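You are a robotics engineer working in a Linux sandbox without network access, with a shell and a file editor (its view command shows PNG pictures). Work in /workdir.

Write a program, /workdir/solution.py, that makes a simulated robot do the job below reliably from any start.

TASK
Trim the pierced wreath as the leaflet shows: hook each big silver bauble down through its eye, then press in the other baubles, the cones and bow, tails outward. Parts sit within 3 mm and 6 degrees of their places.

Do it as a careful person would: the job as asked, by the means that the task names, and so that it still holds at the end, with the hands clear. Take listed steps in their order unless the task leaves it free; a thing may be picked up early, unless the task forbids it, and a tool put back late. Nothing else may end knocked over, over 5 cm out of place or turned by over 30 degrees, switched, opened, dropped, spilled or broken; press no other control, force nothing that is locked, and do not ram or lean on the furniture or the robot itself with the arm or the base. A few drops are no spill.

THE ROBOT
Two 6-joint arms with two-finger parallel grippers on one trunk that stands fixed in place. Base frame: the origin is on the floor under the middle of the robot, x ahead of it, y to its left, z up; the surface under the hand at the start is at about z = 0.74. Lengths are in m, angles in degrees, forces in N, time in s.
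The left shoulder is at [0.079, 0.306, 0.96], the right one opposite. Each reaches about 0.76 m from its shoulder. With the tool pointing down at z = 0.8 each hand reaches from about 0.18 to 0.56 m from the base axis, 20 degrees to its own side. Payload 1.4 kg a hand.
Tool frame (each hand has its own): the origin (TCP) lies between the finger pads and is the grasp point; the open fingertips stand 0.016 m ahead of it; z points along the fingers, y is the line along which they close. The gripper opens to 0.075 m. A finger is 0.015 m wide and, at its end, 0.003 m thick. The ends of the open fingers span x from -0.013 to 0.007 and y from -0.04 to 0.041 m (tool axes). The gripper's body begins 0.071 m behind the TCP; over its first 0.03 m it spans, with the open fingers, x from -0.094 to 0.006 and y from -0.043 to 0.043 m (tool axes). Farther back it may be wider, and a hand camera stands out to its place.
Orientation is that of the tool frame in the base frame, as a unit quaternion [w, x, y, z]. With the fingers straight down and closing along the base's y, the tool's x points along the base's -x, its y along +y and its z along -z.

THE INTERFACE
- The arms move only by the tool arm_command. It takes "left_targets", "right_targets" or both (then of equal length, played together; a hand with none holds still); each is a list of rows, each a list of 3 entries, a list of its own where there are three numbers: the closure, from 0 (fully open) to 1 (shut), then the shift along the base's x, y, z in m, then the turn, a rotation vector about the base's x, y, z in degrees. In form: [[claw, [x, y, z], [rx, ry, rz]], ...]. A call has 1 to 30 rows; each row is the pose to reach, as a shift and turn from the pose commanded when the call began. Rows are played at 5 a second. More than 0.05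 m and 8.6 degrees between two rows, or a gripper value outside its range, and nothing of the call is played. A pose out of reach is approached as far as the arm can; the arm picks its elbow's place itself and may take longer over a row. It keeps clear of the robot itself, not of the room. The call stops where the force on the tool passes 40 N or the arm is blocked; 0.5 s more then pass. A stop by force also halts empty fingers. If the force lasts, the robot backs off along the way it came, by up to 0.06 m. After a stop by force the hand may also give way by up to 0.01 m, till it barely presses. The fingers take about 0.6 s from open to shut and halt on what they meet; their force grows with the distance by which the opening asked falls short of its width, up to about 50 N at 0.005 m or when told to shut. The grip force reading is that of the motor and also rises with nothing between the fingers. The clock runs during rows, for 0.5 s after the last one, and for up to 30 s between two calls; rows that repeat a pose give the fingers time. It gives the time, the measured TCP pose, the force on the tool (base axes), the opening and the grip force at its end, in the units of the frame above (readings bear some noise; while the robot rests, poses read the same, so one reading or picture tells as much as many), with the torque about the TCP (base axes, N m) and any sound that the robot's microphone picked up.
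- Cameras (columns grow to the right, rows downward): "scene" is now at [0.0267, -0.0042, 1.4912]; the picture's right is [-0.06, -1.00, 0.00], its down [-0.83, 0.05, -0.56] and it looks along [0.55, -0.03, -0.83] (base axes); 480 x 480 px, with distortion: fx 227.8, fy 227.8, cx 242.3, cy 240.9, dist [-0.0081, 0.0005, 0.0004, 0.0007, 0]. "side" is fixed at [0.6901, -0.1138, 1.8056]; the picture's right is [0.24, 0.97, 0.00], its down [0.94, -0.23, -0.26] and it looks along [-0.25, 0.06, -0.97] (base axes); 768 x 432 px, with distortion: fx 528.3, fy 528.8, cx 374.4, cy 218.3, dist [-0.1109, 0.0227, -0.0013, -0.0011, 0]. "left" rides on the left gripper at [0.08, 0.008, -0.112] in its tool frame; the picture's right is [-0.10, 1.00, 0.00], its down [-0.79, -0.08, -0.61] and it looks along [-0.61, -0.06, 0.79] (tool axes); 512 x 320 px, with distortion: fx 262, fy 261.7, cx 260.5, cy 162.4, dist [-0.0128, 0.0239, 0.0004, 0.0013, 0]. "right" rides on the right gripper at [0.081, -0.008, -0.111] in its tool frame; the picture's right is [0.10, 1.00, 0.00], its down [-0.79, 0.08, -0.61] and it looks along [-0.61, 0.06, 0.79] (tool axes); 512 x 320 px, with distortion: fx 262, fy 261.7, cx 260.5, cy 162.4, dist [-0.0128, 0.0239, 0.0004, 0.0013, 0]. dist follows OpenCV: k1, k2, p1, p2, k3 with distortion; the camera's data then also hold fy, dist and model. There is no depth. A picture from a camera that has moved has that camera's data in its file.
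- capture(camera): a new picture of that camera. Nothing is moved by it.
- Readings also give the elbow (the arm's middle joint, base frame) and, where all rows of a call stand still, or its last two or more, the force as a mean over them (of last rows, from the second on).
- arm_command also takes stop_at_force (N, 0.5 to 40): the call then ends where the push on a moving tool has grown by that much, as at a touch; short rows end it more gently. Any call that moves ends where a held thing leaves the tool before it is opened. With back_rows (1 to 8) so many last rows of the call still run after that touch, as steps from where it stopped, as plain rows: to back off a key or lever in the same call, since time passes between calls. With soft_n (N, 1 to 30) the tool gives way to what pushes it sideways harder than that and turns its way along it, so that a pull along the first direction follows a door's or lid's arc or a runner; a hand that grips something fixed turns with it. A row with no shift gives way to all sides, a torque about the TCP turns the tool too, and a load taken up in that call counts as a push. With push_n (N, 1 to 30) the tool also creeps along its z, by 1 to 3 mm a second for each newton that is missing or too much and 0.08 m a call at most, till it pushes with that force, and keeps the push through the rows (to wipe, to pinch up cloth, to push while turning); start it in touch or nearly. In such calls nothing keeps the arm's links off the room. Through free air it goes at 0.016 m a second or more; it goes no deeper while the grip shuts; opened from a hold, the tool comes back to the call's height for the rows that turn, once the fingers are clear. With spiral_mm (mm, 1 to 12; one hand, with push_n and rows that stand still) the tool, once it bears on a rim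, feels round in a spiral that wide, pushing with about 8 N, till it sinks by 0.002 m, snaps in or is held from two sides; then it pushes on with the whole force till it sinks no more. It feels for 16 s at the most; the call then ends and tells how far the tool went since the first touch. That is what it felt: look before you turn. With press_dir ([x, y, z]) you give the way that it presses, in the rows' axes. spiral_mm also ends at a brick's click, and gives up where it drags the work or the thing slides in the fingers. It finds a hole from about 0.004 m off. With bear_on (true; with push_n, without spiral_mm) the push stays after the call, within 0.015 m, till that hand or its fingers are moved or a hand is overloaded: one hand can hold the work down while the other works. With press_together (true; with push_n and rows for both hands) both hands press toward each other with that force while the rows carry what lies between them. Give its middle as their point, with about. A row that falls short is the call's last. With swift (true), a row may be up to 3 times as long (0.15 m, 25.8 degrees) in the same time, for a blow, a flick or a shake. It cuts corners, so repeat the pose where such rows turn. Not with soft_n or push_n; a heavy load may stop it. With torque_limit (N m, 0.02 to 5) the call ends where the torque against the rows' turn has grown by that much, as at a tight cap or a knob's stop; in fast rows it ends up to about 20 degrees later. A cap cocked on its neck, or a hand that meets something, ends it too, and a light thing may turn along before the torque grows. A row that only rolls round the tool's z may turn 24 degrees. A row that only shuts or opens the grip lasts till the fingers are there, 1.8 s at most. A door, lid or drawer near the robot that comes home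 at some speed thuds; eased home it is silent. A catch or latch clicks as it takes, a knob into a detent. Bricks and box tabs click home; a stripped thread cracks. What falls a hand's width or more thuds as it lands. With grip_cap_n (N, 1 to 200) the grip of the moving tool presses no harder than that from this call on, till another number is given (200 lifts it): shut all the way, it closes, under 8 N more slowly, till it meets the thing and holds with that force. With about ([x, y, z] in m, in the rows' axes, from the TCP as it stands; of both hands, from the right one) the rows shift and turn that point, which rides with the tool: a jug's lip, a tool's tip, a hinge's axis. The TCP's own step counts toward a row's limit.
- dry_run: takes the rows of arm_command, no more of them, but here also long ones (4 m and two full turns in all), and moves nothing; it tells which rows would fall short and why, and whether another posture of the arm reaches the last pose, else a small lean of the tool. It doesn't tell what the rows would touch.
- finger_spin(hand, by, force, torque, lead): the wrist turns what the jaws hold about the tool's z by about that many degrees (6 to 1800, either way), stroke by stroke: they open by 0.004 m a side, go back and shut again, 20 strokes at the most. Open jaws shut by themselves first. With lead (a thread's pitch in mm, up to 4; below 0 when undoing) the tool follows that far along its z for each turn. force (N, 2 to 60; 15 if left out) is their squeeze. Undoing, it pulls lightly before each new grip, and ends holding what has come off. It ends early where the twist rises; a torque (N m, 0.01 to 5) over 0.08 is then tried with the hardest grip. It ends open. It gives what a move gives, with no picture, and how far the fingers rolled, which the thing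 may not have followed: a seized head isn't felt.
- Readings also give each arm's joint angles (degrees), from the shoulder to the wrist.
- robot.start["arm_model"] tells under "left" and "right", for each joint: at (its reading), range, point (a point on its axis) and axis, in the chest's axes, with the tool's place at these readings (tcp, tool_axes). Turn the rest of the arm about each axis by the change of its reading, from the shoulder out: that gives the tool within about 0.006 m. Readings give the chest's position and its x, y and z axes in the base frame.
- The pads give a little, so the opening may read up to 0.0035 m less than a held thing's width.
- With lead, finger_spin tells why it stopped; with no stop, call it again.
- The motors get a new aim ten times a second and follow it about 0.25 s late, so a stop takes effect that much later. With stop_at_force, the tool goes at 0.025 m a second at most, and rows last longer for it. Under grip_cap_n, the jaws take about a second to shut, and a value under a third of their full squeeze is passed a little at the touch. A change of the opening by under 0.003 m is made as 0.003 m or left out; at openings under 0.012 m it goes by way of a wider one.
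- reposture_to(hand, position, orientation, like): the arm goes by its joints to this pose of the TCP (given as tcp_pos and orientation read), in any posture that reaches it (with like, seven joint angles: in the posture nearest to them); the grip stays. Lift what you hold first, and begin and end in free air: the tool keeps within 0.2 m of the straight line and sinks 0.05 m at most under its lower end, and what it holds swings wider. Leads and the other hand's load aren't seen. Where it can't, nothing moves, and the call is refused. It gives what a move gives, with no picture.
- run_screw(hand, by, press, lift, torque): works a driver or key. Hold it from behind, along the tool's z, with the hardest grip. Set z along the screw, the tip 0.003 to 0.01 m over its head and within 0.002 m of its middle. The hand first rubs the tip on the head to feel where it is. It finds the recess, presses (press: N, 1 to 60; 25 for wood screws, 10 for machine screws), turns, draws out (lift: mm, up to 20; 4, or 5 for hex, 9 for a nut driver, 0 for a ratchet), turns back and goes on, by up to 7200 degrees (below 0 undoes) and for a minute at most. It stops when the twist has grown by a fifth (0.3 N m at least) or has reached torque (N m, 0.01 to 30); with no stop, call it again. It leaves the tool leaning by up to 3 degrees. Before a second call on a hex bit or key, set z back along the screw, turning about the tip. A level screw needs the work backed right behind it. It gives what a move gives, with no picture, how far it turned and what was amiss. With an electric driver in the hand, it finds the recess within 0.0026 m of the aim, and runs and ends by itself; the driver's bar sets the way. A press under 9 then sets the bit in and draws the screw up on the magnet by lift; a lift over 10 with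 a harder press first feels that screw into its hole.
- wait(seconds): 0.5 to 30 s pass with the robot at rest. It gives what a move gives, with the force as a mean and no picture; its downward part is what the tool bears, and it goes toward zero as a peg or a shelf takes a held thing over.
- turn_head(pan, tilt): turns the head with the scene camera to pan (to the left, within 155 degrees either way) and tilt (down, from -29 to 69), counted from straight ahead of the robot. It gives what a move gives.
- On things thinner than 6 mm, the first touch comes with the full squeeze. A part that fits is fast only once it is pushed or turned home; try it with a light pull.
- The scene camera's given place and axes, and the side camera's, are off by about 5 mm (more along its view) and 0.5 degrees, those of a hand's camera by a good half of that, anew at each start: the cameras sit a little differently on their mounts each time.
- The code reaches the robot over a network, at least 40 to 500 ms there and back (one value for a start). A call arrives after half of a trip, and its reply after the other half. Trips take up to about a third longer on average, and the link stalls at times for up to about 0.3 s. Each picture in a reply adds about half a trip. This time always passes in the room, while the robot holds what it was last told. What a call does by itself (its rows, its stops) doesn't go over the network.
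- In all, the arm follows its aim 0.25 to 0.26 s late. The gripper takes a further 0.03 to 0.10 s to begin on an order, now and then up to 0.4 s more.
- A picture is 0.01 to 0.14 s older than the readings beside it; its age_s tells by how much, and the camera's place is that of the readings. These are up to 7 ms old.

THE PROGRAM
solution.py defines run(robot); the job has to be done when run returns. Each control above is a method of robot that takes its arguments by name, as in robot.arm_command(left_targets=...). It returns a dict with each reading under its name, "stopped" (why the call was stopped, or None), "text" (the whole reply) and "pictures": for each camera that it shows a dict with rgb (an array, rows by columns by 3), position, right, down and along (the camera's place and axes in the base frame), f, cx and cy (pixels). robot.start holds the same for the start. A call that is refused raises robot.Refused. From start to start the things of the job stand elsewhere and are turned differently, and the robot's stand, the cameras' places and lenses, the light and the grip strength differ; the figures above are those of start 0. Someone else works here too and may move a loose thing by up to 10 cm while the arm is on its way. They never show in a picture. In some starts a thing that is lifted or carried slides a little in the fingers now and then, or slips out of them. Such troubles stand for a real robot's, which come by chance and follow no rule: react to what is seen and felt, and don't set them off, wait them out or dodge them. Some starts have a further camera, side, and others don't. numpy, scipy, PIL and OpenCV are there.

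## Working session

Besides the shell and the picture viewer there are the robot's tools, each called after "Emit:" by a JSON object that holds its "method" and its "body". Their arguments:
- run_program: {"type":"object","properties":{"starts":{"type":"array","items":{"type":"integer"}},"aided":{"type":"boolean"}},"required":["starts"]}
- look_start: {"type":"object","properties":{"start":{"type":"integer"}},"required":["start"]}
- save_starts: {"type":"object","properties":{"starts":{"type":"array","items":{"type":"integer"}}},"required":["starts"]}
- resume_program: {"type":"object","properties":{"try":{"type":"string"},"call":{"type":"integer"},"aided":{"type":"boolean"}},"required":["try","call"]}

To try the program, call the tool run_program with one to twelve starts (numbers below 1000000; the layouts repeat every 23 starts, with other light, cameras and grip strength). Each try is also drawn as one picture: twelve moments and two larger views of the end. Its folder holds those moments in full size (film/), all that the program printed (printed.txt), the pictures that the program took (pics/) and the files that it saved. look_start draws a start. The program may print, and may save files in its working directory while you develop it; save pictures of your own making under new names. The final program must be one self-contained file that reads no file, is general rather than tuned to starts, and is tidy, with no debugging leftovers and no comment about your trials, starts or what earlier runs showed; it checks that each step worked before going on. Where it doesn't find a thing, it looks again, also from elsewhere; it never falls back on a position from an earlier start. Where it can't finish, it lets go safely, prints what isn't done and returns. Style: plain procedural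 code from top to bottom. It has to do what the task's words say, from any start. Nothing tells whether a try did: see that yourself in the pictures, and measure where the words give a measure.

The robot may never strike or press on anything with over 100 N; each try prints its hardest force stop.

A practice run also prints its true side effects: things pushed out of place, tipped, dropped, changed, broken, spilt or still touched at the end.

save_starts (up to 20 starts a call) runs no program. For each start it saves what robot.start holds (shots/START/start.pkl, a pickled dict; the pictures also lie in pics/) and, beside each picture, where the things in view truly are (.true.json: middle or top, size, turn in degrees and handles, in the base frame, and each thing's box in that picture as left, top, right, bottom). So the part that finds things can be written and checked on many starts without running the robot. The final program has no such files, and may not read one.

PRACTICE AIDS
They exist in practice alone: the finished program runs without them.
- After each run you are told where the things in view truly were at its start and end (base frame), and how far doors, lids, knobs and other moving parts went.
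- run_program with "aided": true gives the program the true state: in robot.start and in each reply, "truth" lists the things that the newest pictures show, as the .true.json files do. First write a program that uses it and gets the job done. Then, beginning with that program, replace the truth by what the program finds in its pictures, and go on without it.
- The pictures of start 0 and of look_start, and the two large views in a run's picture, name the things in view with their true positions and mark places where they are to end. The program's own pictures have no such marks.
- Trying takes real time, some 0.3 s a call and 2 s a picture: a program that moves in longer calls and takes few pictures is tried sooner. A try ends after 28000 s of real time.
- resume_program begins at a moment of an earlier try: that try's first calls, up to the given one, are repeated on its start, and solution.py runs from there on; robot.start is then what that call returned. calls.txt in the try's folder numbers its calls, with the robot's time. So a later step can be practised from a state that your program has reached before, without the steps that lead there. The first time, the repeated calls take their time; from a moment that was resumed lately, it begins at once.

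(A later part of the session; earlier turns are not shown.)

```bash
cd /workdir && cat src/b_wreath.py
```

```text
# ---------------------------------------------------------------- pictures

def project(view, points, T=None):
    """Pixels of points as seen by the view's camera, or by that camera at the pose T."""
    local = carry(inverse(view.pose if T is None else T), points)
    depth = np.maximum(local[..., 2], 0.005)
    x, y = np.clip(local[..., 0] / depth, -2, 2), np.clip(local[..., 1] / depth, -2, 2)
    k1, k2, p1, p2 = view.dist[:4]
    r2 = x * x + y * y
    radial = 1 + r2 * (k1 + r2 * k2)
    bent = np.stack([x * radial + 2 * p1 * x * y + p2 * (r2 + 2 * x * x),
                     y * radial + 2 * p2 * x * y + p1 * (r2 + 2 * y * y)], -1)
    return bent * view.focal + view.centre


def rays(view, pixels):
    K = np.array([[view.focal[0], 0, view.centre[0]], [0, view.focal[1], view.centre[1]], [0, 0, 1]])
    flat = cv2.undistortPoints(np.array(pixels, float).reshape(-1, 1, 2), K, view.dist)[:, 0]
    return unit(np.c_[flat, np.ones(len(flat))] @ view.pose[:3, :3].T)


def sample(image, pixels):
    if not pixels.size:
        return np.zeros(pixels.shape[:-1] + image.shape[2:], np.float32)
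    grid = pixels.astype(np.float32).reshape(len(pixels), -1, 2)
    values = cv2.remap(image, grid, None, cv2.INTER_LINEAR, borderMode=cv2.BORDER_REPLICATE)
    return values.reshape(pixels.shape[:-1] + image.shape[2:])


BODY_PIECES = [np.array(list(itertools.product(*spans))) for spans in (((-0.08, -0.008), (-0.036, 0.036), (-0.2, -0.08)),
                                                                       ((0, 0.106), (-0.025, 0.025), (-0.14, -0.1)))]


def gripper_pieces(gap):
    """The gripper as convex sets of corners in the tool frame."""
    finger = FINGER_POINTS[:, :3] + [0, gap / 2, 0]
    halves = [finger[finger[:, 2] > -0.032], finger[finger[:, 2] < -0.03]]
    slide = np.array(list(itertools.product((-0.098, 0.012), (-0.045, 0.045), (-0.085, -0.055))))
    return halves + [half * [1, -1, 1] for half in halves] + [slide]


def blot(view, pieces, grow):
    mask = np.zeros(view.rgb.shape[:2], np.uint8)
    for corners in pieces:
        cv2.fillConvexPoly(mask, cv2.convexHull(np.round(project(view, corners)).astype(np.int32)), 1)
    return cv2.dilate(mask, np.ones((2 * grow + 1, 2 * grow + 1), np.uint8))


def make_view(picture, arm=None):
    view = Record(rgb=picture["rgb"].astype(np.float32) + 12, dist=np.array(picture.get("dist", np.zeros(5)), float),
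                  focal=np.array([picture["f"], picture.get("fy", picture["f"])]),
                  centre=np.array([picture["cx"], picture["cy"]]), arm=arm, cues={}, registered=False, slack=1)
    view.free = np.pad(np.ones(np.array(view.rgb.shape[:2]) - 6, np.float32), 3)
    if arm is None:
        axes = np.stack([picture["right"], picture["down"], picture["along"]], 1)
        view.pose = pose(picture["position"], Rotation.from_matrix(axes).as_matrix())
    else:
        view.q, view.lean, view.tool = arm.q, arm.lean, tool_of(arm)
        view.pose, view.rgb = view.tool @ mount(arm), view.rgb * arm.gains
        view.free *= 1 - blot(view, [carry(view.tool, piece) for piece in gripper_pieces(arm.gap)], 4)
        other = other_arm(arm)
        pieces = [carry(tool_of(other), piece) for piece in gripper_pieces(other.gap) + BODY_PIECES]
        view.free *= 1 - blot(view, [piece for piece in pieces if carry(inverse(view.pose), piece)[:, 2].min() > 0.02], 2)
        arm.view = view
    return view


def look(arm=None):
    """A new picture from an arm's camera, or from the head."""
    name = arm.name if arm else "scene"
    return make_view(world.robot.capture(camera=name)["pictures"][name], arm)


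def in_sight(eye, points, spheres):
    """Whether no sphere stands between the eye and each point."""
    if not len(spheres):
        return np.ones(points.shape[:-1], bool)
    sight, offsets = points - eye, spheres[:, :3] - eye
    along = unit(sight) @ offsets.T
    aside = (offsets ** 2).sum(1) - along ** 2
    return ~((aside < spheres[:, 3] ** 2) & (along > 0) & (along < norm(sight)[..., None])).any(-1)


def seen(view, points, T=None):
    return sample(view.free, project(view, points, T)[:, None])[:, 0] > 0.99


def table_map(view, T, low, high, cell):
    """The picture laid flat on the xy-plane of the frame T, and where it shows that plane."""
    x, y = np.meshgrid(np.arange(low[0], high[0], cell), np.arange(low[1], high[1], cell), indexing="ij")
    pixels = project(view, carry(T, np.stack([x, y, 0 * x], -1)))
    return sample(view.rgb, pixels), sample(view.free, pixels) > 0.99


def standpoints(arm, target, near, far, slant=60 * DEG):
    """Joint angles and camera poses from which the target shows above the fingers."""
    count = 4000
    sight = downward(count, slant)
    cameras = sight @ turn(0, -random.uniform(13, 23, count) * DEG) @ turn(1, random.uniform(-22, 22, count) * DEG)
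    cameras[:, :3, 3] = target - sight[:, :3, 2] * random.uniform(near, far, count)[:, None]
    q = joints_for(arm, cameras @ inverse(mount(arm)))
    reached = joint_room(q) > 4 * DEG
    return q[reached], cameras[reached]


def safe_ones(arm, q, merit, count, room=0.015):
    """The indices of about count of the best joint angles at which the arm has room."""
    order, found = np.argsort(-merit), []
    for first in range(0, len(q), 40):
        if len(found) < count * (1 - first / 800) or not found:
            batch = order[first:first + 40]
            found += list(batch[room_at(arm, q[batch]).min(0) > room])
    return np.array(found, int)


def look_from_best(arm, q, merit, room=0.015):
    """Go to the best of the given joint angles that is safe, and take a picture."""
    merit = merit - 0.15 * joint_distance(arm.q, q)
    for i in safe_ones(arm, q, merit, 8, room)[:8]:
        try:
            travel(arm, q[i])
            return look(arm)
        except Trouble as trouble:
            print(trouble)
    raise Trouble(f"the {arm.name} arm has no place to look from")


# ---------------------------------------------------------------- the wreath

# The leaflet's plan: each place's kind and its angle on the circle of holes, the bow at the bottom.
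PLACES = [("silver", -28.48), ("silver", -151.51), ("silver", 82.46), ("hook", -9.3), ("hook", -170.84),
          ("hook", 101.79), ("red", 54.95), ("red", -56), ("red", -124), ("gold", 12.43), ("gold", 167.5),
          ("gold", 123.54), ("cone", 33.58), ("cone", 145.46), ("bow", -90)]
HOLE_CIRCLE, OUTER_RIM, INNER_RIM, RIM_ROUNDING, CHAMFER = 0.112, 0.1369, 0.0869, 0.0026, 0.0017
WREATH_COLOUR = np.array([170, 181, 123])
BORES = {"silver": 0.0178, "red": 0.0056, "gold": 0.0056, "cone": 0.0022, "bow": 0.0022, "hook": 0.0015}


def greenness(rgb):
    return np.log(rgb) @ np.array([-0.75, 1, -0.25], np.float32)


def ball_rims(eye, centres, radius):
    """Points around each ball that lie on its outline as seen from the eye."""
    sight = centres - eye
    across = unit(np.cross(sight, [0.8, 0.6, 0.01]))
    radius = radius / np.sqrt(1 - np.minimum(radius / norm(sight), 0.9) ** 2)
    axes = np.stack([across, np.cross(unit(sight), across)], 1) * radius[:, None, None]
    return centres[:, None] + polar(1, np.arange(32) * np.pi / 16)[:, :2] @ axes


def wreath_outline(eye):
    """Points on the edges of the wreath's top, holes and baubles, with tangents, weights and bores, in its frame."""
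    edges = []
    for radius, side, count in ((OUTER_RIM, 1, 180), (INNER_RIM, -1, 120)):
        out = polar(1, np.arange(count) * 2 * np.pi / count)
        core = out * (radius - side * RIM_ROUNDING) - UP * RIM_ROUNDING
        slope = np.arctan2(-side * ((eye - core) * out).sum(1), (eye - core)[:, 2])
        angle = np.where(slope > 0, np.pi / 2 - slope, 0.9)[:, None]
        edges.append((core + RIM_ROUNDING * (out * side * np.sin(angle) + UP * np.cos(angle)),
                      side * np.cross(UP, out), np.where(slope > 0.15, 1, 0.3), np.full(count, radius)))
    for kind, angle in PLACES:
        count, chamfer = {"silver": 32, "red": 16, "gold": 16}.get(kind, 8), CHAMFER * (kind != "silver")
        out = polar(1, np.arange(count) * 2 * np.pi / count)
        throat = polar(HOLE_CIRCLE, angle * DEG, -chamfer) + out * BORES[kind]
        covered = ((eye - throat) * out).sum(1) > (eye - throat)[:, 2]
        edges.append((throat + covered[:, None] * chamfer * (out + UP), np.cross(out, UP),
                      np.full(count, 1 if count > 8 else 0.7), np.full(count, BORES[kind])))
    for part in world.parts:
        if part.place is not None and part.shape.radius:
            centre = carry(inverse(world.wreath), part.pose[None, :3, 3])[0]
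            rim = ball_rims(eye, centre[None], part.shape.radius)[0]
            edges.append((rim, np.cross(rim - centre, unit(eye - centre)) / part.shape.radius, np.full(32, 0.5), np.zeros(32)))
    return [np.concatenate(column) for column in zip(*edges)]


def edge_profiles(image, pixels, normals, reach):
    """Colours just inside and outside of each pixel, as it slides by half pixels along its normal."""
    slide = np.arange(-reach - 2, reach + 2.01, 0.5)
    line = pixels[:, None] + normals[:, None] * slide[:, None]
    across = normals[:, None, ::-1] * [-0.7, 0.7]
    profile = (sample(image, line - across) + sample(image, line) + sample(image, line + across)) / 3
    smooth = (profile[:, :-3] + profile[:, 1:-2] + profile[:, 2:-1] + profile[:, 3:]) / 4
    return slide[4:-4], smooth[:, :-5], smooth[:, 5:], profile[:, 4:-4]


def strongest(slide, strength, merit):
    """Where along each profile the best peak of strength lies, how strong it is and its merit."""
    peak = np.zeros(strength.shape, bool)
    peak[:, 1:-1] = (strength[:, 1:-1] >= strength[:, 2:]) & (strength[:, 1:-1] >= strength[:, :-2])
    i, j = np.arange(len(peak)), np.clip((merit * peak).argmax(1), 1, len(slide) - 2)
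    before, at, after = strength[i, j - 1], strength[i, j], strength[i, j + 1]
    between = np.clip((before - after) / np.minimum(before - 2 * at + after, -1e-6), -1, 1)
    return slide[j] + 0.25 * between, at, (merit * peak)[i, j]


SMALL_STEPS = np.vstack([np.zeros(6), np.eye(6) * 1e-5])


def fit_wreath(view, camera, reaches, spread):
    """Refine the camera's pose in the wreath's frame, and tell what share of the rims and of the holes is met."""
    prior, stiffness = camera, np.diag(np.repeat(spread, 3) ** -2.0)
    covers = placed(inverse(world.wreath), np.vstack(part_spheres() + [np.zeros((0, 4))])) + [0, 0, 0, 0.003]
    for held in world.parts:
        if held.holder:
            T = camera @ inverse(view.pose) @ tool_of(held.holder) @ held.in_hand
            covers = np.vstack([covers, placed(T, held.shape.spheres) + [0, 0, 0, 0.004]])
    for reach in reaches:
        points, tangents, weights, bores = wreath_outline(camera[:3, 3])
        use = seen(view, points, camera) & in_sight(camera[:3, 3], points * 0.99 + camera[:3, 3] * 0.01, covers)
        use &= (bores > 0.003) | (bores == 0) | (reach < 4)
        if use.sum() < 40:
            return Record(camera=camera, information=None, shares=np.zeros(2), counts=np.zeros(2))
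        points, tangents, weights, bores = points[use], tangents[use], weights[use], bores[use]
        pixels = project(view, points, camera)
        normals = unit(project(view, points + tangents * 1e-4, camera) - pixels)[:, ::-1] * [-1, 1]
        slide, inside, outside, _ = edge_profiles(view.rgb, pixels, normals, reach)
        step = (inside - outside) / inside.mean((1, 2), keepdims=True)
        strength = np.where(((bores > 0.05) | (bores == 0))[:, None], norm(step) / 1.7, step.mean(2))
        merit = np.minimum(strength, 0.3 + 0.1 * strength) * ((greenness(inside) > 0.06) | (bores == 0)[:, None])
        offset, strength, merit = strongest(slide, strength, merit * np.exp(-0.5 * (slide / reach) ** 2))
        found, trust = pixels + normals * offset[:, None], weights * np.minimum(strength / 0.2, 1) * (merit > 0.05)
        for _ in range(3):
            misses = ((project(view, points, nudged(camera, SMALL_STEPS)) - found) * normals).sum(-1)
            miss, J = misses[0], (misses[1:] - misses[0]).T / 1e-5
            weighted = J.T * trust / (1 + (4 * miss / reach) ** 2) / 0.5
            information = weighted @ J
            camera = nudged(camera, -np.linalg.solve(information + stiffness,
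                                                     weighted @ miss + stiffness @ difference(camera, prior)))
    met, groups = (merit > 0.05) & (np.abs(miss) < 0.8), np.array([bores > 0.05, bores < 0.05])
    return Record(camera=camera, information=information, shares=groups @ (met * weights) / (groups @ weights + 2),
                  counts=groups.sum(1))


def centre_on_green(view, camera, span):
    """Shift the camera in the wreath's frame till the green ring lies where it should."""
    cell, size = 0.003, 0.15
    colours, shown = table_map(view, view.pose @ inverse(camera), [-size - span] * 2, [size + span] * 2, cell)
    green, light = (greenness(colours) > 0.08) & shown, np.log(colours).mean(2)
    if green.sum() < 50:
        return camera
    green &= light > np.median(light[green]) - 0.35
    radius = np.hypot(*np.meshgrid(*[np.arange(-size, size, cell)] * 2))
    ring = np.where((radius > INNER_RIM) & (radius < OUTER_RIM), 1, -0.5 * ((radius > 0.07) & (radius < size)))
    match = cv2.matchTemplate(np.where(green, 1, -0.5 * shown).astype(np.float32), ring.astype(np.float32),
                              cv2.TM_CCORR)
    return shifted(camera, np.r_[span - cell * np.array(np.unravel_index(match.argmax(), match.shape)), 0])


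def spins_of_holes(view, camera, span):
    """The camera turned about the wreath's axis so that dark spots lie on its holes, likeliest first."""
    angles = np.arange(0, 360, 0.5)
    pixels = project(view, polar(np.arange(0.095, 0.128, MM), angles[:, None] * DEG), camera)
    colours = sample(view.rgb, pixels)
    light = np.log(colours).mean(2)
    shown = ((sample(view.free, pixels) > 0.99) & (greenness(colours) > 0.03)).mean(1) > 0.6
    dark = np.clip(np.percentile(light, 75, axis=1) - light[:, 12:21].mean(1), 0, 0.5) * shown
    pattern = np.zeros(len(angles))
    for kind, angle in PLACES:
        away = (angles - angle + 180) % 360 - 180
        bump = np.exp(-0.5 * (away / 1.6) ** 2) - 0.4 * np.exp(-0.5 * (away / 4) ** 2)
        pattern += {"silver": 0, "hook": 0.1, "cone": 0.4, "bow": 0.4}.get(kind, 1) * bump
    shifts = np.arange(-2 * span, 2 * span + 1)
    match = np.array([dark @ np.roll(pattern, shift) for shift in shifts])
    peaks = [i for i in np.argsort(-match) if match[i] == match[max(i - 6, 0):i + 7].max()]
    unturned = [0, 5, -5] if world.parts else []
    return [turn(2, angle * DEG) @ camera for angle in [*-shifts[peaks[:4]] / 2, *unturned]]


def search_wreath(view, span):
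    """The camera's pose in the wreath's frame where the wreath may lie up to span off and turned any way."""
    spread = (0.02, 3 * DEG)
    camera = centre_on_green(view, inverse(world.wreath) @ view.pose, span)
    camera = fit_wreath(view, camera, (14, 9, 6), spread).camera
    return max((fit_wreath(view, spun, (6, 4, 3, 2, 2), spread) for spun in spins_of_holes(view, camera, 180)),
               key=lambda fit: fit.shares.min())


def levelled(T, height):
    return pose([*T[:2, 3], height]) @ turn(2, heading(T[:3, 0]))


def glance_at_wreath():
    """Find the wreath roughly in the head camera's picture."""
    if world.wreath is None:
        world.wreath = pose([0.45, 0, WREATH_TOP])
    for pan, tilt in ((0, 60), (15, 52), (-15, 66)):
        take_readings(world.robot.turn_head(pan=pan, tilt=tilt))
        view = look()
        camera = centre_on_green(view, inverse(world.wreath) @ view.pose, 0.3)
        T = levelled(view.pose @ inverse(camera), WREATH_TOP)
        colours, _ = table_map(view, T, (-0.15, -0.15), (0.15, 0.15), 0.005)
        if (greenness(colours) > 0.08).mean() > 0.22:
            world.wreath = T
            return view
    raise Trouble("the wreath is not to be seen")


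def is_on_wreath(T):
    return abs(norm(T[:2, 3] - world.wreath[:2, 3]) - HOLE_CIRCLE) < 0.025 and T[2, 3] > WREATH_TOP


def register(view):
    """Set a view's pose right by the wreath, if it shows enough of that; gives the correction that this takes."""
    fit = fit_wreath(view, inverse(world.wreath) @ view.pose, (5, 3, 2, 2), (0.4 * MM, 0.06 * DEG))
    correction = world.wreath @ fit.camera @ inverse(view.pose)
    print("  register", view.arm.name, fit.shares, fit.counts, difference(inverse(correction) @ world.wreath, world.wreath) * np.repeat([1e3, 1 / DEG], 3))  #D
    if ((fit.shares < [0.4, 0.22]) & (fit.counts > 50)).any() and not world.wreath_sure:
        raise WreathLost("the wreath is not where it was")
    view.registered = (fit.shares > [0.55, 0.38]).all()
    view.slack = 1 if view.registered else 3
    view.pose = world.wreath @ fit.camera if view.registered else view.pose
    return correction if view.registered else np.eye(4)


# ---------------------------------------------------------------- calibration

WREATH_SPREAD = np.array([0.05, 0.05, 0.0003, 0.0005, 0.0005, 0.2])
READING_NOISE = np.repeat([0.35 * MM, 0.06 * DEG], 3)


def predicted_cameras(arm, q, lean, unknowns, wreath):
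    """Camera poses in the wreath's frame for sets of unknowns: the arm's errors and a nudge of the wreath."""
    errors = unknowns[..., None, :-6]
    return inverse(nudged(wreath, unknowns[..., None, -6:])) @ true_tool(arm, q, lean, errors) @ mount(arm, errors)


def solve_errors(views, wreath):
    """Fit both arms' errors and the wreath's pose to views of the wreath; gives each arm's covariance."""
    arms, size = list(world.arms.values()), len(ERROR_MEAN)
    mean, spread = np.r_[ERROR_MEAN, ERROR_MEAN, np.zeros(6)], np.r_[ERROR_SPREAD, ERROR_SPREAD, WREATH_SPREAD]
    x = np.r_[arms[0].errors, arms[1].errors, difference(world.wreath, wreath)]
    columns = {arm.name: np.r_[k * size:(k + 1) * size, 2 * size:2 * size + 6] for k, arm in enumerate(arms)}
    for rounds in range(6):
        normal, gradient = np.diag(spread ** -2), (x - mean) / spread ** 2
        for arm in arms:
            own, c = [view for view in views if view.arm is arm], columns[arm.name]
            if not own:
                continue
            q, lean, cameras, weights = (np.array([getattr(view, key) for view in own])
                                         for key in ("q", "lean", "camera", "weight"))
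            trials = x[c] + np.vstack([np.zeros(len(c)), np.eye(len(c)) * 1e-6])
            misses = difference(predicted_cameras(arm, q, lean, trials, wreath), cameras)
            J = np.moveaxis(misses[1:] - misses[0], 0, -1) / 1e-6
            if rounds > 1:
                weights = weights / (1 + np.einsum("ni,nij,nj->n", misses[0], weights, misses[0]) / 15)[:, None, None]
            normal[np.ix_(c, c)] += np.einsum("nia,nib->ab", J, weights @ J)
            gradient[c] += np.einsum("nia,nij,nj->a", J, weights, misses[0])
        x = x - np.linalg.solve(normal, gradient)
    for arm in arms:
        arm.errors = x[columns[arm.name][:size]]
    world.wreath = nudged(wreath, x[-6:])
    return {name: np.linalg.inv(normal)[np.ix_(c, c)] for name, c in columns.items()}


def sensitivity(arm, q):
    """The camera poses expected at the joint angles q, and how they change with the unknowns."""
    unknowns = np.r_[arm.errors, np.zeros(6)]
    trials = unknowns + np.vstack([np.zeros(len(unknowns)), np.eye(len(unknowns)) * 1e-6])
    cameras = predicted_cameras(arm, q, 0.0, trials, world.wreath)
    return cameras[0], np.moveaxis(difference(cameras[1:], cameras[0]), 0, -1) / 1e-6


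def sight_wreath(arm, covariance, rough):
    """Look at the wreath from where it tells most about the arm's errors; None if it is not made out."""
    targets = carry(world.wreath, polar(0.03 if rough else 0.08, random.uniform(0, 2 * np.pi, 4000)))
    near, far, slant = (0.3, 0.4, 40) if rough else (0.2, 0.32, 55)
    q, cameras = (column[:200] for column in standpoints(arm, targets, near, far, slant * DEG))
    J = sensitivity(arm, q)[1] / (2 * READING_NOISE[:, None])
    gain = np.linalg.slogdet(np.eye(6) + J @ covariance @ np.swapaxes(J, 1, 2))[1]
    ring = carry(world.wreath, polar(HOLE_CIRCLE, np.arange(0, 360, 10) * DEG))
    shown = np.array([seen(arm.view, ring, camera).mean() for camera in cameras])
    view = look_from_best(arm, q, gain * np.minimum(shown / (0.8 if rough else 0.55), 1) ** 3, 0.04 if rough else 0.02)
    fit = search_wreath(view, 0.06)
    if fit.shares.min() < 0.48:
        return None
    view.camera = fit.camera
    view.weight = np.linalg.inv(2 * np.linalg.inv(fit.information + np.eye(6)) + np.diag(READING_NOISE ** 2))
    return view


def surprise(view, covariance):
    expected, J = sensitivity(view.arm, view.q[None])
    miss = difference(view.camera, expected[0])
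    return miss @ np.linalg.solve(J[0] @ covariance @ J[0].T + np.linalg.inv(view.weight), miss)


def look_at_wreath(arm, near=0.3, far=0.42):
    """A picture of the whole wreath from above."""
    park(other_arm(arm))
    q, cameras = (column[:200] for column in standpoints(arm, world.wreath[:3, 3], near, far, 40 * DEG))
    ring = carry(world.wreath, polar(near / 2, np.arange(0, 360, 10) * DEG))
    return look_from_best(arm, q, 4 * np.array([seen(arm.view, ring, camera).mean() for camera in cameras]), 0.03)


def find_wreath_again():
    """Find the wreath after it may have been moved, and take what is on it along."""
    world.floor = TABLE + 0.07
    try:
        for arm in sorted(world.arms.values(), key=lambda arm: load_spheres(arm) is not None) * 2:
            view = look_at_wreath(arm)
            fit = search_wreath(view, 0.13)
            print("  wreath again", fit.shares, levelled(view.pose @ inverse(fit.camera), WREATH_TOP)[:2, 3] * 1e3, world.wreath[:2, 3] * 1e3)  #D
            if fit.shares.min() > 0.45:
                move = levelled(view.pose @ inverse(fit.camera), WREATH_TOP) @ inverse(world.wreath)
                for part in world.parts:
                    part.pose = move @ part.pose if is_on_wreath(part.pose) else part.pose
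                agreed = norm(difference(move @ world.wreath, world.wreath) * [1, 1, 1, 0, 0, 0.1]) < 0.004
                world.wreath = move @ world.wreath
                if agreed:
                    return
    finally:
        world.floor, world.wreath_sure = TABLE, True


def balance_colours(arm, views):
    """Take the cast out of an arm's camera, by the colour in which it shows the wreath's top."""
    ring, colours = polar(0.097, np.arange(0, 360, 3) * DEG), []
    for view in views:
        if view.arm is arm:
            colours += list(sample(view.rgb, project(view, ring, view.camera)[None])[0, seen(view, ring, view.camera)])
    arm.gains = (arm.gains * WREATH_COLOUR / np.median(colours, 0)).astype(np.float32)


def calibrate():
    """Learn the arms' errors from pictures of the wreath, which has to lie still meanwhile."""
    left, right = world.arms.values()
    left.errors, right.errors = ERROR_MEAN.copy(), ERROR_MEAN.copy()
    glance_at_wreath()
    views, guess = [], world.wreath
    covariances = solve_errors(views, guess)
    for arm, total in ((left, 11), (right, 23), (left, 24)):
        park(other_arm(arm))
        misses = 0
        while len(views) < total:
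            view = sight_wreath(arm, covariances[arm.name], sum(v.arm is arm for v in views) < 3)
            if view and not views:
                guess = world.wreath = levelled(view.pose @ inverse(view.camera), WREATH_TOP)
            if view and surprise(view, covariances[arm.name]) < 80:
                views, misses = views + [view], 0
                covariances = solve_errors(views, guess)
            elif (misses := misses + 1) == 3:
                raise Trouble("the wreath is not where it was")
    park(left)
    for arm in (left, right):
        balance_colours(arm, views)
    return views
```

```bash
cd /workdir && python3 lg.py 053_start58 452 767 | cut -c1-170
```

```text
S 5 n 452 t 1129
 examine hook [566.9 295.2 744.3] z [0.72 -0.69 -0] [86 30 15] [108 33 18] proof 63 T557,301,744/46/90
 off [48 238.2 -40.5 62.5 64.8 -0] False False
 plan cost 7.4 edges 101291 legs [(L,19,9,1.1),(put,0,9,1.1),(R,19,4,1.0),(L,8,pass,1.6),(put,0,9,2.6)]
 before the grip [-0.4 -0.2 -0.1 0 -0 0.6] [33 17 8] [34 18 9]
 at grip [0.7 0.3 0.5 0.2 -1.7 0.4] n=464 gap 28.8 [snap]
   ~hook 557,301,744/46/90>558,299,744/47/90 n465
 closed on 19.4 n=465 gap 18.4 [snap]
   ~hook 558,299,744/47/90>399,11,751/54/89 n479
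 above [-0.2 0.2 -0.6 0.1 -0.3 0.1] n=479 gap 18.4
   ~hook 399,11,751/54/89>397,13,744/53/90 n480
 sunk [0.5 -0.4 1 -0.1 -0.5 0.2] stays -1 n=480 gap 18.4
 bears [0.6 -0.7 1.2 -0.2 -0.5 0.2] n=481 gap 18.4
 left at [-0.7 0.6 -1.5 0.2 0.5 -0.2]
S 5 n 486 t 1214
 examine hook [408.1 6.5 743.6] z [0.81 -0.58 0.01] [75 33 15] [93 34 15] proof 57 T397,13,744/53/90
 off [-111.7 -49.8 -40.5 52.5 73.1 -0] False False
 plan cost 5.2 edges 29961 legs [(R,19,2,1.0),(L,8,pass,1.6),(put,0,8,2.6)]
 before the grip [1 -0 -0 0 0 -0.4] [27 17 8] [37 18 9]
 at grip [0.3 0.4 1.6 0.3 -0.4 0.2] n=508 gap 28.5
 closed on 19.4 n=509 gap 18.4
   ~hook 397,13,744/53/90>384,311,883/-115/63 n516
 to pass [1.2 0.1 -0.2 -0.6 1.4 -1.1] [55 14 0] [68 18 0] proof 1 T384,311,884/-115/63
   ~hook 384,311,883/-115/63>383,312,884/-115/62 n522
 at grip [-0.4 -0.1 -0.6 0 -0.2 -0] n=526 gap 21.4
 closed on 7.9 n=527 gap 6.9
S 5 n 532 t 1322
 plan cost 2.6 edges 24232 legs [(put,0,8,2.6)]
   ~hook 406,153,769/-90/1>527,68,809/-45/1 n535
   ~hook+ 383,312,884/-115/62>406,153,769/-90/0 n536
 in hand [1.7 -0.2 -0.7 -0.5 0.4 0.2] [3 28 4] [15 36 6] proof 18 doubt [0.5 0.8] T405,-68,770/-91/0
 eye [-0.6 -0.1 0.6] [98 17 32] [112 19 39] proof 18
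   ~hook 527,68,809/-45/1>531,70,797/-45/1 n549
   ~eyed 371,-64,788/70/115>370,-64,788/73/118 n544
   ~eyed+ 528,31,788/-177/113>526,31,788/-175/115 n546
 above [-0.8 -0.1 -1.2 -0.4 -0.6 1] n=550 gap 6.9
   ~hook 531,70,797/-45/1>528,68,786/-46/1 n553
 sunk [0.7 2.1 4.4 0.1 -1.1 1] stays -1.4 n=553 gap 6.9
   ~hook 528,68,786/-46/1>528,68,777/-46/1 n554
 bears 2 [0.8 2.3 -7.5 0 -1.5 1.8] n=555 gap 6.9
   ~hook 528,68,777/-46/1>528,68,769/-46/1 n556
 press 8 n=556 gap 6.9 [snap]
 left at [0.1 -2.4 -0.1 -0 1.8 -1.8]
S 5 n 562 t 1397
 examine hook [526.3 71.9 784.8] z [-0.01 0.01 1] [81 8 16] [102 9 17] proof 31 T528,69,769/-47/0
 swung [-5.8 3.2 0 -0.3 0 43.5] [77 8 14] [101 9 17] sd 1.1 T528,69,769/-47/0
 off [-0.1 -0.3 0 -0.3 -0.1 0] True True
 swing by -44 [(0.4,17),(0.3,33),(2.0,21),(1.9,30),(2.8,9),(3.0,28)]
 before the grip [0.3 -0.3 -0 -0 -0 -0] [20 2 0] [31 5 0]
 at grip [0.2 -0.2 0.6 0.1 -0.3 -0.1] n=576 gap 0 [snap]
 swung [-5.4 3.8 -0 -0.1 -0.1 42.6] [13 1 0] [27 1 0] sd 2.8 T528,69,769/-48/1
 late -2 [2.3 -0.3 1 0.2 -0.3 -0.2] n=579 gap 0 [snap]
 swung [-1.5 1.6 -0 0 0 13.9] [0 0 0] [20 0 0] sd 7.3 T528,68,769/-50/0
 late -2 [-0.6 -1.4 -1.4 -0.6 0.3 -0.3] n=581 gap 0 [snap]
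 swung [-0.2 0.3 0 0 0 2.8] [0 0 0] [11 0 0] sd 9.2 T528,68,769/-51/0
 late -2 [-0.4 -1.3 -0.1 -0.1 0 -0.1] n=583 gap 0 [snap]
 swung [-0.1 0.2 0 -0 -0 1.3] [0 0 0] [10 0 0] sd 8.3 T528,68,770/-50/1
 late -2 [-0.1 -0.6 -0.9 -0.2 0.2 -0.3] n=589 gap 0 [snap]
S 5 n 592 t 1470
 examine hook [525.9 70.4 784.4] z [0.04 -0 1] [69 11 8] [94 14 9] proof 18 T528,68,769/-49/0
 swung [-4.5 3.2 -0.2 0.1 -0.3 35.1] [27 9 0] [92 14 9] sd 2.5 T528,68,769/-49/0
 off [0 0 0 0 0 0] True True
 swing by -41 [(0.5,17),(0.3,31),(2.0,18),(1.9,26),(2.8,5),(3.0,25)]
 before the grip [-0.4 -0.4 -0.1 0 0.1 0] [22 0 0] [23 0 0]
 at grip [-0.4 -0.2 0 0 -0.1 0.1] n=604 gap 0 [snap]
 swung [-3.1 2.7 0 0 -0 26.3] [0 0 0] [0 0 0] sd 10 T528,68,769/-49/0
 late -2 [2.2 -0.1 -0.9 0.1 0.1 -0.3] n=607 gap 0 [snap]
 swung [-1.2 1.3 0 0 -0 11.3] [0 0 0] [0 0 0] sd 10 T528,68,769/-51/0
 late -2 [-0.2 -0.6 -1.1 -0.5 -0.1 -0.1] n=609 gap 0 [snap]
 swung [-0.3 0.3 0 0 -0 2.8] [0 0 0] [0 0 0] sd 10 T528,68,769/-51/0
 late -2 [0.4 -0.6 0.2 -0 0.2 -0.3] n=611 gap 0 [snap]
 swung [-0.1 0.1 0 0 -0 0.7] [0 0 0] [0 0 0] sd 10 T528,68,770/-52/1
 late -2 [-0.1 -0.3 -0.8 -0.4 0.5 -0] n=614 gap 0 [snap]
S 5 n 617 t 1530
 examine hook [527 72 784] z [0.08 -0.06 0.99] [51 12 9] [90 14 9] proof 14 T528,68,770/-53/0
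 examine hook [527.1 71.6 784.5] z [0.06 -0.03 1] [82 11 12] [138 20 18] proof 15 T528,68,770/-53/0
 examine hook [527.2 71.6 784.6] z [0.05 -0.02 1] [119 17 24] [177 27 27] proof 42 T528,68,770/-53/0
 swung [-4.9 2.8 -0 -0.1 0.5 37.7] [123 17 24] [176 26 27] sd 1.1 T528,68,770/-53/0
 off [-0.2 -0.5 -0 -0.2 0.5 0] True True
 swing by -38 [(0.4,18),(0.3,31),(2.0,12),(1.8,28),(2.8,7),(3.0,24)]
 before the grip [-0.5 -0.2 -0 0 0 -0] [20 0 0] [32 0 0]
 at grip [0.1 -0.5 0.7 -0.1 -0.1 0] n=637 gap 0 [snap]
 swung [-3 2.6 -0 -0 -0 25.4] [1 0 0] [15 0 0] sd 7.9 T528,68,770/-53/0
 late -1.9 [1 -1.9 -0.3 -0.4 -0.1 -0.4] n=639 gap 0 [snap]
 swung [-0.8 0.9 0 0 -0 7.7] [0 0 0] [0 0 0] sd 10 T529,68,769/-54/0
 late -2 [0.5 -0.9 0.5 0 0 -0.3] n=641 gap 0 [snap]
 swung [-0.2 0.2 0 0 -0 1.9] [0 0 0] [0 0 0] sd 10 T529,68,770/-55/1
 late -2 [-0.1 -0.4 -0.3 -0.8 0.8 -0.6] n=644 gap 0 [snap]
S 5 n 647 t 1602
 examine hook [527.4 71.4 784.9] z [0.03 -0.01 1] [78 10 9] [105 14 9] proof 21 T529,68,770/-55/0
 swung [-4.7 2.8 0.1 0 0.3 35.3] [76 11 9] [104 14 9] sd 1.4 T529,68,770/-55/0
 off [-0.3 -0.4 0.1 -0.1 0.3 0] True True
 swing by -35 [(0.4,12),(0.3,32),(2.0,12),(1.9,29),(2.9,12),(3.0,25)]
 before the grip [-0.4 -0.1 -0 -0 -0.1 0.1] [20 3 0] [30 4 0]
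 at grip [-0.2 -0.1 0.9 0 0.4 0.1] n=661 gap 0 [snap]
 swung [-4.2 3.5 0 0.1 0.2 34.6] [15 0 0] [25 0 0] sd 3.1 T529,68,770/-55/0
 late -0.8 [0.2 -1.1 -1.7 -0.3 -0.1 -0.3] n=665 gap 0 [snap]
   ~hook 528,68,769/-46/1>529,67,770/-58/0 n666
 swung [-0.5 0.6 0 0 0 5] [0 0 0] [12 0 0] sd 8.1 T529,67,770/-58/0
 late -1 [-0.4 -0.7 -1.5 -0.2 0.1 0.1] n=667 gap 0 [snap]
 swung [-0.1 0.2 -0 0 0 1.4] [0 0 0] [10 0 0] sd 7 T529,67,770/-58/0
 late -1.3 [-0.3 -0.5 -1.3 -0.6 0.7 -0.1] n=670 gap 0 [snap]
S 5 n 673 t 1664
 examine hook [530.2 79.6 767.5] z [0.03 0.09 -1] [19 4 7] [37 11 17] proof -4 T529,67,770/-57/0
 examine hook [527.6 71.4 785] z [0.07 -0.04 1] [92 12 9] [134 20 11] proof 12 T529,67,770/-57/0
 swung [-4.5 2.8 0.1 -0.5 -0.3 35.4] [90 12 8] [134 20 10] sd 1.3 T529,67,770/-57/0
 off [-0 -0.5 0.1 -0.4 -0.4 0] True True
 swing by -35 [(0.4,18),(0.3,34),(2.0,13),(1.9,29),(2.8,7),(3.0,26)]
 before the grip [0.1 -0.8 -0.1 -0 0 -0.1] [19 0 0] [23 0 0]
 at grip [0.1 -0.3 0.9 0.1 0 -0] n=689 gap 0 [snap]
 swung [-2.3 2.2 0 0 -0 20.4] [0 0 0] [0 0 0] sd 10 T529,67,770/-57/0
 late -1.2 [0.4 -1.7 -0.5 0.1 0.1 -0.2] n=691 gap 0 [snap]
 swung [-0.5 0.7 0 0 -0 5.3] [0 0 0] [0 0 0] sd 10 T529,67,770/-57/0
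 late -2 [0.7 -0.7 -1.3 -0.1 0.1 -0.3] n=693 gap 0 [snap]
 swung [-0.1 0.2 0 0 -0 1.3] [0 0 0] [0 0 0] sd 10 T529,67,770/-58/0
 late -2 [-0.5 -0.5 -1.2 -0.7 0.6 0.5] n=695 gap 0 [snap]
S 5 n 698 t 1724
 examine hook [525.1 74.7 791.7] z [-0.13 0.15 0.98] [29 14 9] [95 20 9] proof 25 T529,67,770/-58/0
 examine hook [528 71.2 784.6] z [0.02 0.02 1] [111 14 11] [138 19 12] proof 28 T529,67,770/-58/0
 swung [-4.2 2.5 -0.1 -0.5 0.5 31.9] [108 14 12] [137 19 12] sd 0.9 T529,67,770/-58/0
 off [-0.3 -0.5 -0.1 -0.6 0.4 0] True True
 swing by -32 [(0.5,23),(0.3,32),(2.0,10),(1.8,26),(2.9,6),(3.0,23)]
 before the grip [-0.3 -0.6 -0.1 -0 -0 -0] [23 0 0] [29 0 0]
 at grip [-0.2 0.2 1.1 0.2 -0.2 0.4] n=713 gap 0 [snap]
 swung [-1.9 1.9 0 0 -0 16.8] [0 0 0] [0 0 0] sd 10 T530,67,770/-64/1
 late -0.1 [-0.6 -1 1.1 -0.2 0.3 -0.2] n=718 gap 0 [snap]
   ~hook 529,67,770/-58/0>532,65,770/-78/0 n719
 swung [-0.4 0.5 0 0 -0 4.2] [0 0 0] [0 0 0] sd 10 T532,65,770/-78/0
 late -0.3 [-0.5 -0.6 0.2 -0.3 -0.1 -0.2] n=720 gap 0 [snap]
 swung [-0.1 0.1 0 0 -0 1.1] [0 0 0] [0 0 0] sd 10 T532,65,770/-79/0
 late -0.4 [-0.1 -0.3 -0.3 -0.3 0.5 -0.1] n=722 gap 0 [snap]
S 5 n 725 t 1793
 examine hook [531.1 69.7 784.4] z [-0.05 0.04 1] [74 12 7] [97 14 9] proof 20 T532,65,770/-79/0
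 swung [-1.2 1 -0.1 -0.9 -0.4 11.1] [77 12 7] [97 14 9] sd 1.1 T532,65,770/-79/0
 off [-0.1 -0.3 -0.1 -0.9 -0.5 0] True True
 swing by -11 [(0.4,13),(0.2,28),(2.0,13),(1.9,29),(3.2,13),(3.0,26)]
 before the grip [-0.2 -0.6 -0.1 -0 -0 -0] [17 0 0] [26 0 0]
 at grip [-0.2 0.2 0.8 0.1 -0.1 0.2] n=741 gap 0 [snap]
 swung [-0.3 0.3 0 0 -0 2.8] [0 0 0] [0 0 0] sd 10 T532,65,770/-79/0
 late 0.1 [-0.1 0.1 -0.6 -0 0 -0.3] n=745 gap 0 [snap]
 swung [-0.1 0.1 0 0 -0 0.7] [0 0 0] [0 0 0] sd 10 T533,65,770/-85/0
 late -0.5 [0.5 -0.4 -0 -0.1 0 0] n=750 gap 0 [snap]
S 5 n 753 t 1860
 examine hook [532.5 68.6 784.5] z [-0.03 0.02 1] [50 12 3] [92 14 9] proof 4 T533,65,770/-85/0
 examine hook [532 68.5 784.7] z [-0.01 0.03 1] [79 12 13] [136 19 18] proof 10 T533,65,770/-85/0
 examine hook [531.9 68.5 784.7] z [0.01 -0 1] [114 18 11] [187 25 20] proof 14 T533,65,770/-85/0
 examine hook [531.8 68.4 785] z [0.03 0.01 1] [127 21 19] [180 26 20] proof 35 T533,65,770/-85/0
 swung [-0.4 -0.2 0.2 -0.5 0.7 3] [121 17 18] [179 25 20] sd 0.9 T533,65,770/-85/0
 off [-0.1 -0.6 0.2 -0.5 0.7 0] True True
S 6 n 767 t 1900
   ~hook 406,-68,769/-90/2>405,-69,770/-91/0 n769
 examine red [377.2 -197.3 788] z [-0.03 0 1] [135 0] [153 0] proof 0 T377,-200,782/-86/0
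 examine red [377.2 -196.9 788.2] z [-0.01 -0 1] [206 0] [233 0] proof 0 T377,-200,782/-86/0
 off [-130.2 -173.2 -1.3 -0 -0 -0] False False
 plan cost 2 edges 17998 legs [(R,41,9,1.0),(put,0,9,1.0)]
 before the grip [-1 0 -0.1 0 -0 -0] [75 0] [80 0]
 at grip [0.1 -0.2 -0.1 -0.2 -0.1 -0.2] n=782 gap 49.9 [snap]
   ~red 377,-200,782/-86/0>376,-200,783/-86/3 n783
 closed on 40.6 n=783 gap 40.5 [snap]
   ~red 376,-200,783/-86/3>508,-30,812/114/4 n785
 in hand [-0.2 0.1 0.1 -0.2 -7.5 5.3] [55 9] [59 9] proof 12 doubt [1 2.3] T253,-208,782/-86/0
 in hand [-0.3 0.1 0.3 2.5 -1.5 1.7] [59 21] [63 22] proof 41 doubt [0.8 1.7] T253,-208,782/-86/0
   ~red 508,-30,812/114/4>509,-28,812/114/4 n793
 in hand [-0.5 0.1 0.3 4.5 2.9 -4.7] [71 31] [95 42] proof 53 doubt [0.7 1.2] T253,-208,782/-86/0
 plan cost 1.2 edges 16354 legs [(put,0,14,1.2)]
   ~red 509,-28,812/114/4>506,-28,809/110/2 n798
 in hand [-0.2 0.2 0.8 -1.7 -2.1 0.2] [52 13] [55 13] proof 16 doubt [0.8 2.3] T253,-208,782/-86/0
 in hand [0.1 0.1 0.6 0.3 -2.2 3.5] [61 19] [64 22] proof 30 doubt [0.7 1.3] T253,-208,782/-86/0
 in hand [-0.2 0.1 1 0.3 1.4 -4.1] [64 26] [71 33] proof 45 doubt [0.6 0.8] T253,-208,782/-86/0
   ~red 506,-28,809/110/2>509,-26,802/110/3 n811
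 above [-0.2 -0.1 -0.5 0.5 -0.9 0.1] n=811 gap 40.5
   ~red 509,-26,802/110/3>508,-27,794/110/3 n813
 sunk [0.1 0.1 3.5 0.6 -1.1 0.1] stays -0.6 n=813 gap 40.5
   ~red 508,-27,794/110/3>507,-27,787/110/3 n815
 bears 2 [0.8 0.4 -0.6 0.9 -1.5 0.1] n=815 gap 40.5
   ~red 507,-27,787/110/3>507,-27,785/110/3 n816
 press 8 n=816 gap 40.5
 press 14 n=817 gap 40.5 [snap]
 left at [-0.3 -0.3 -1.8 -0.9 1.6 -0.2]
   ~red 507,-27,785/110/3>507,-28,784/110/0 n820
```

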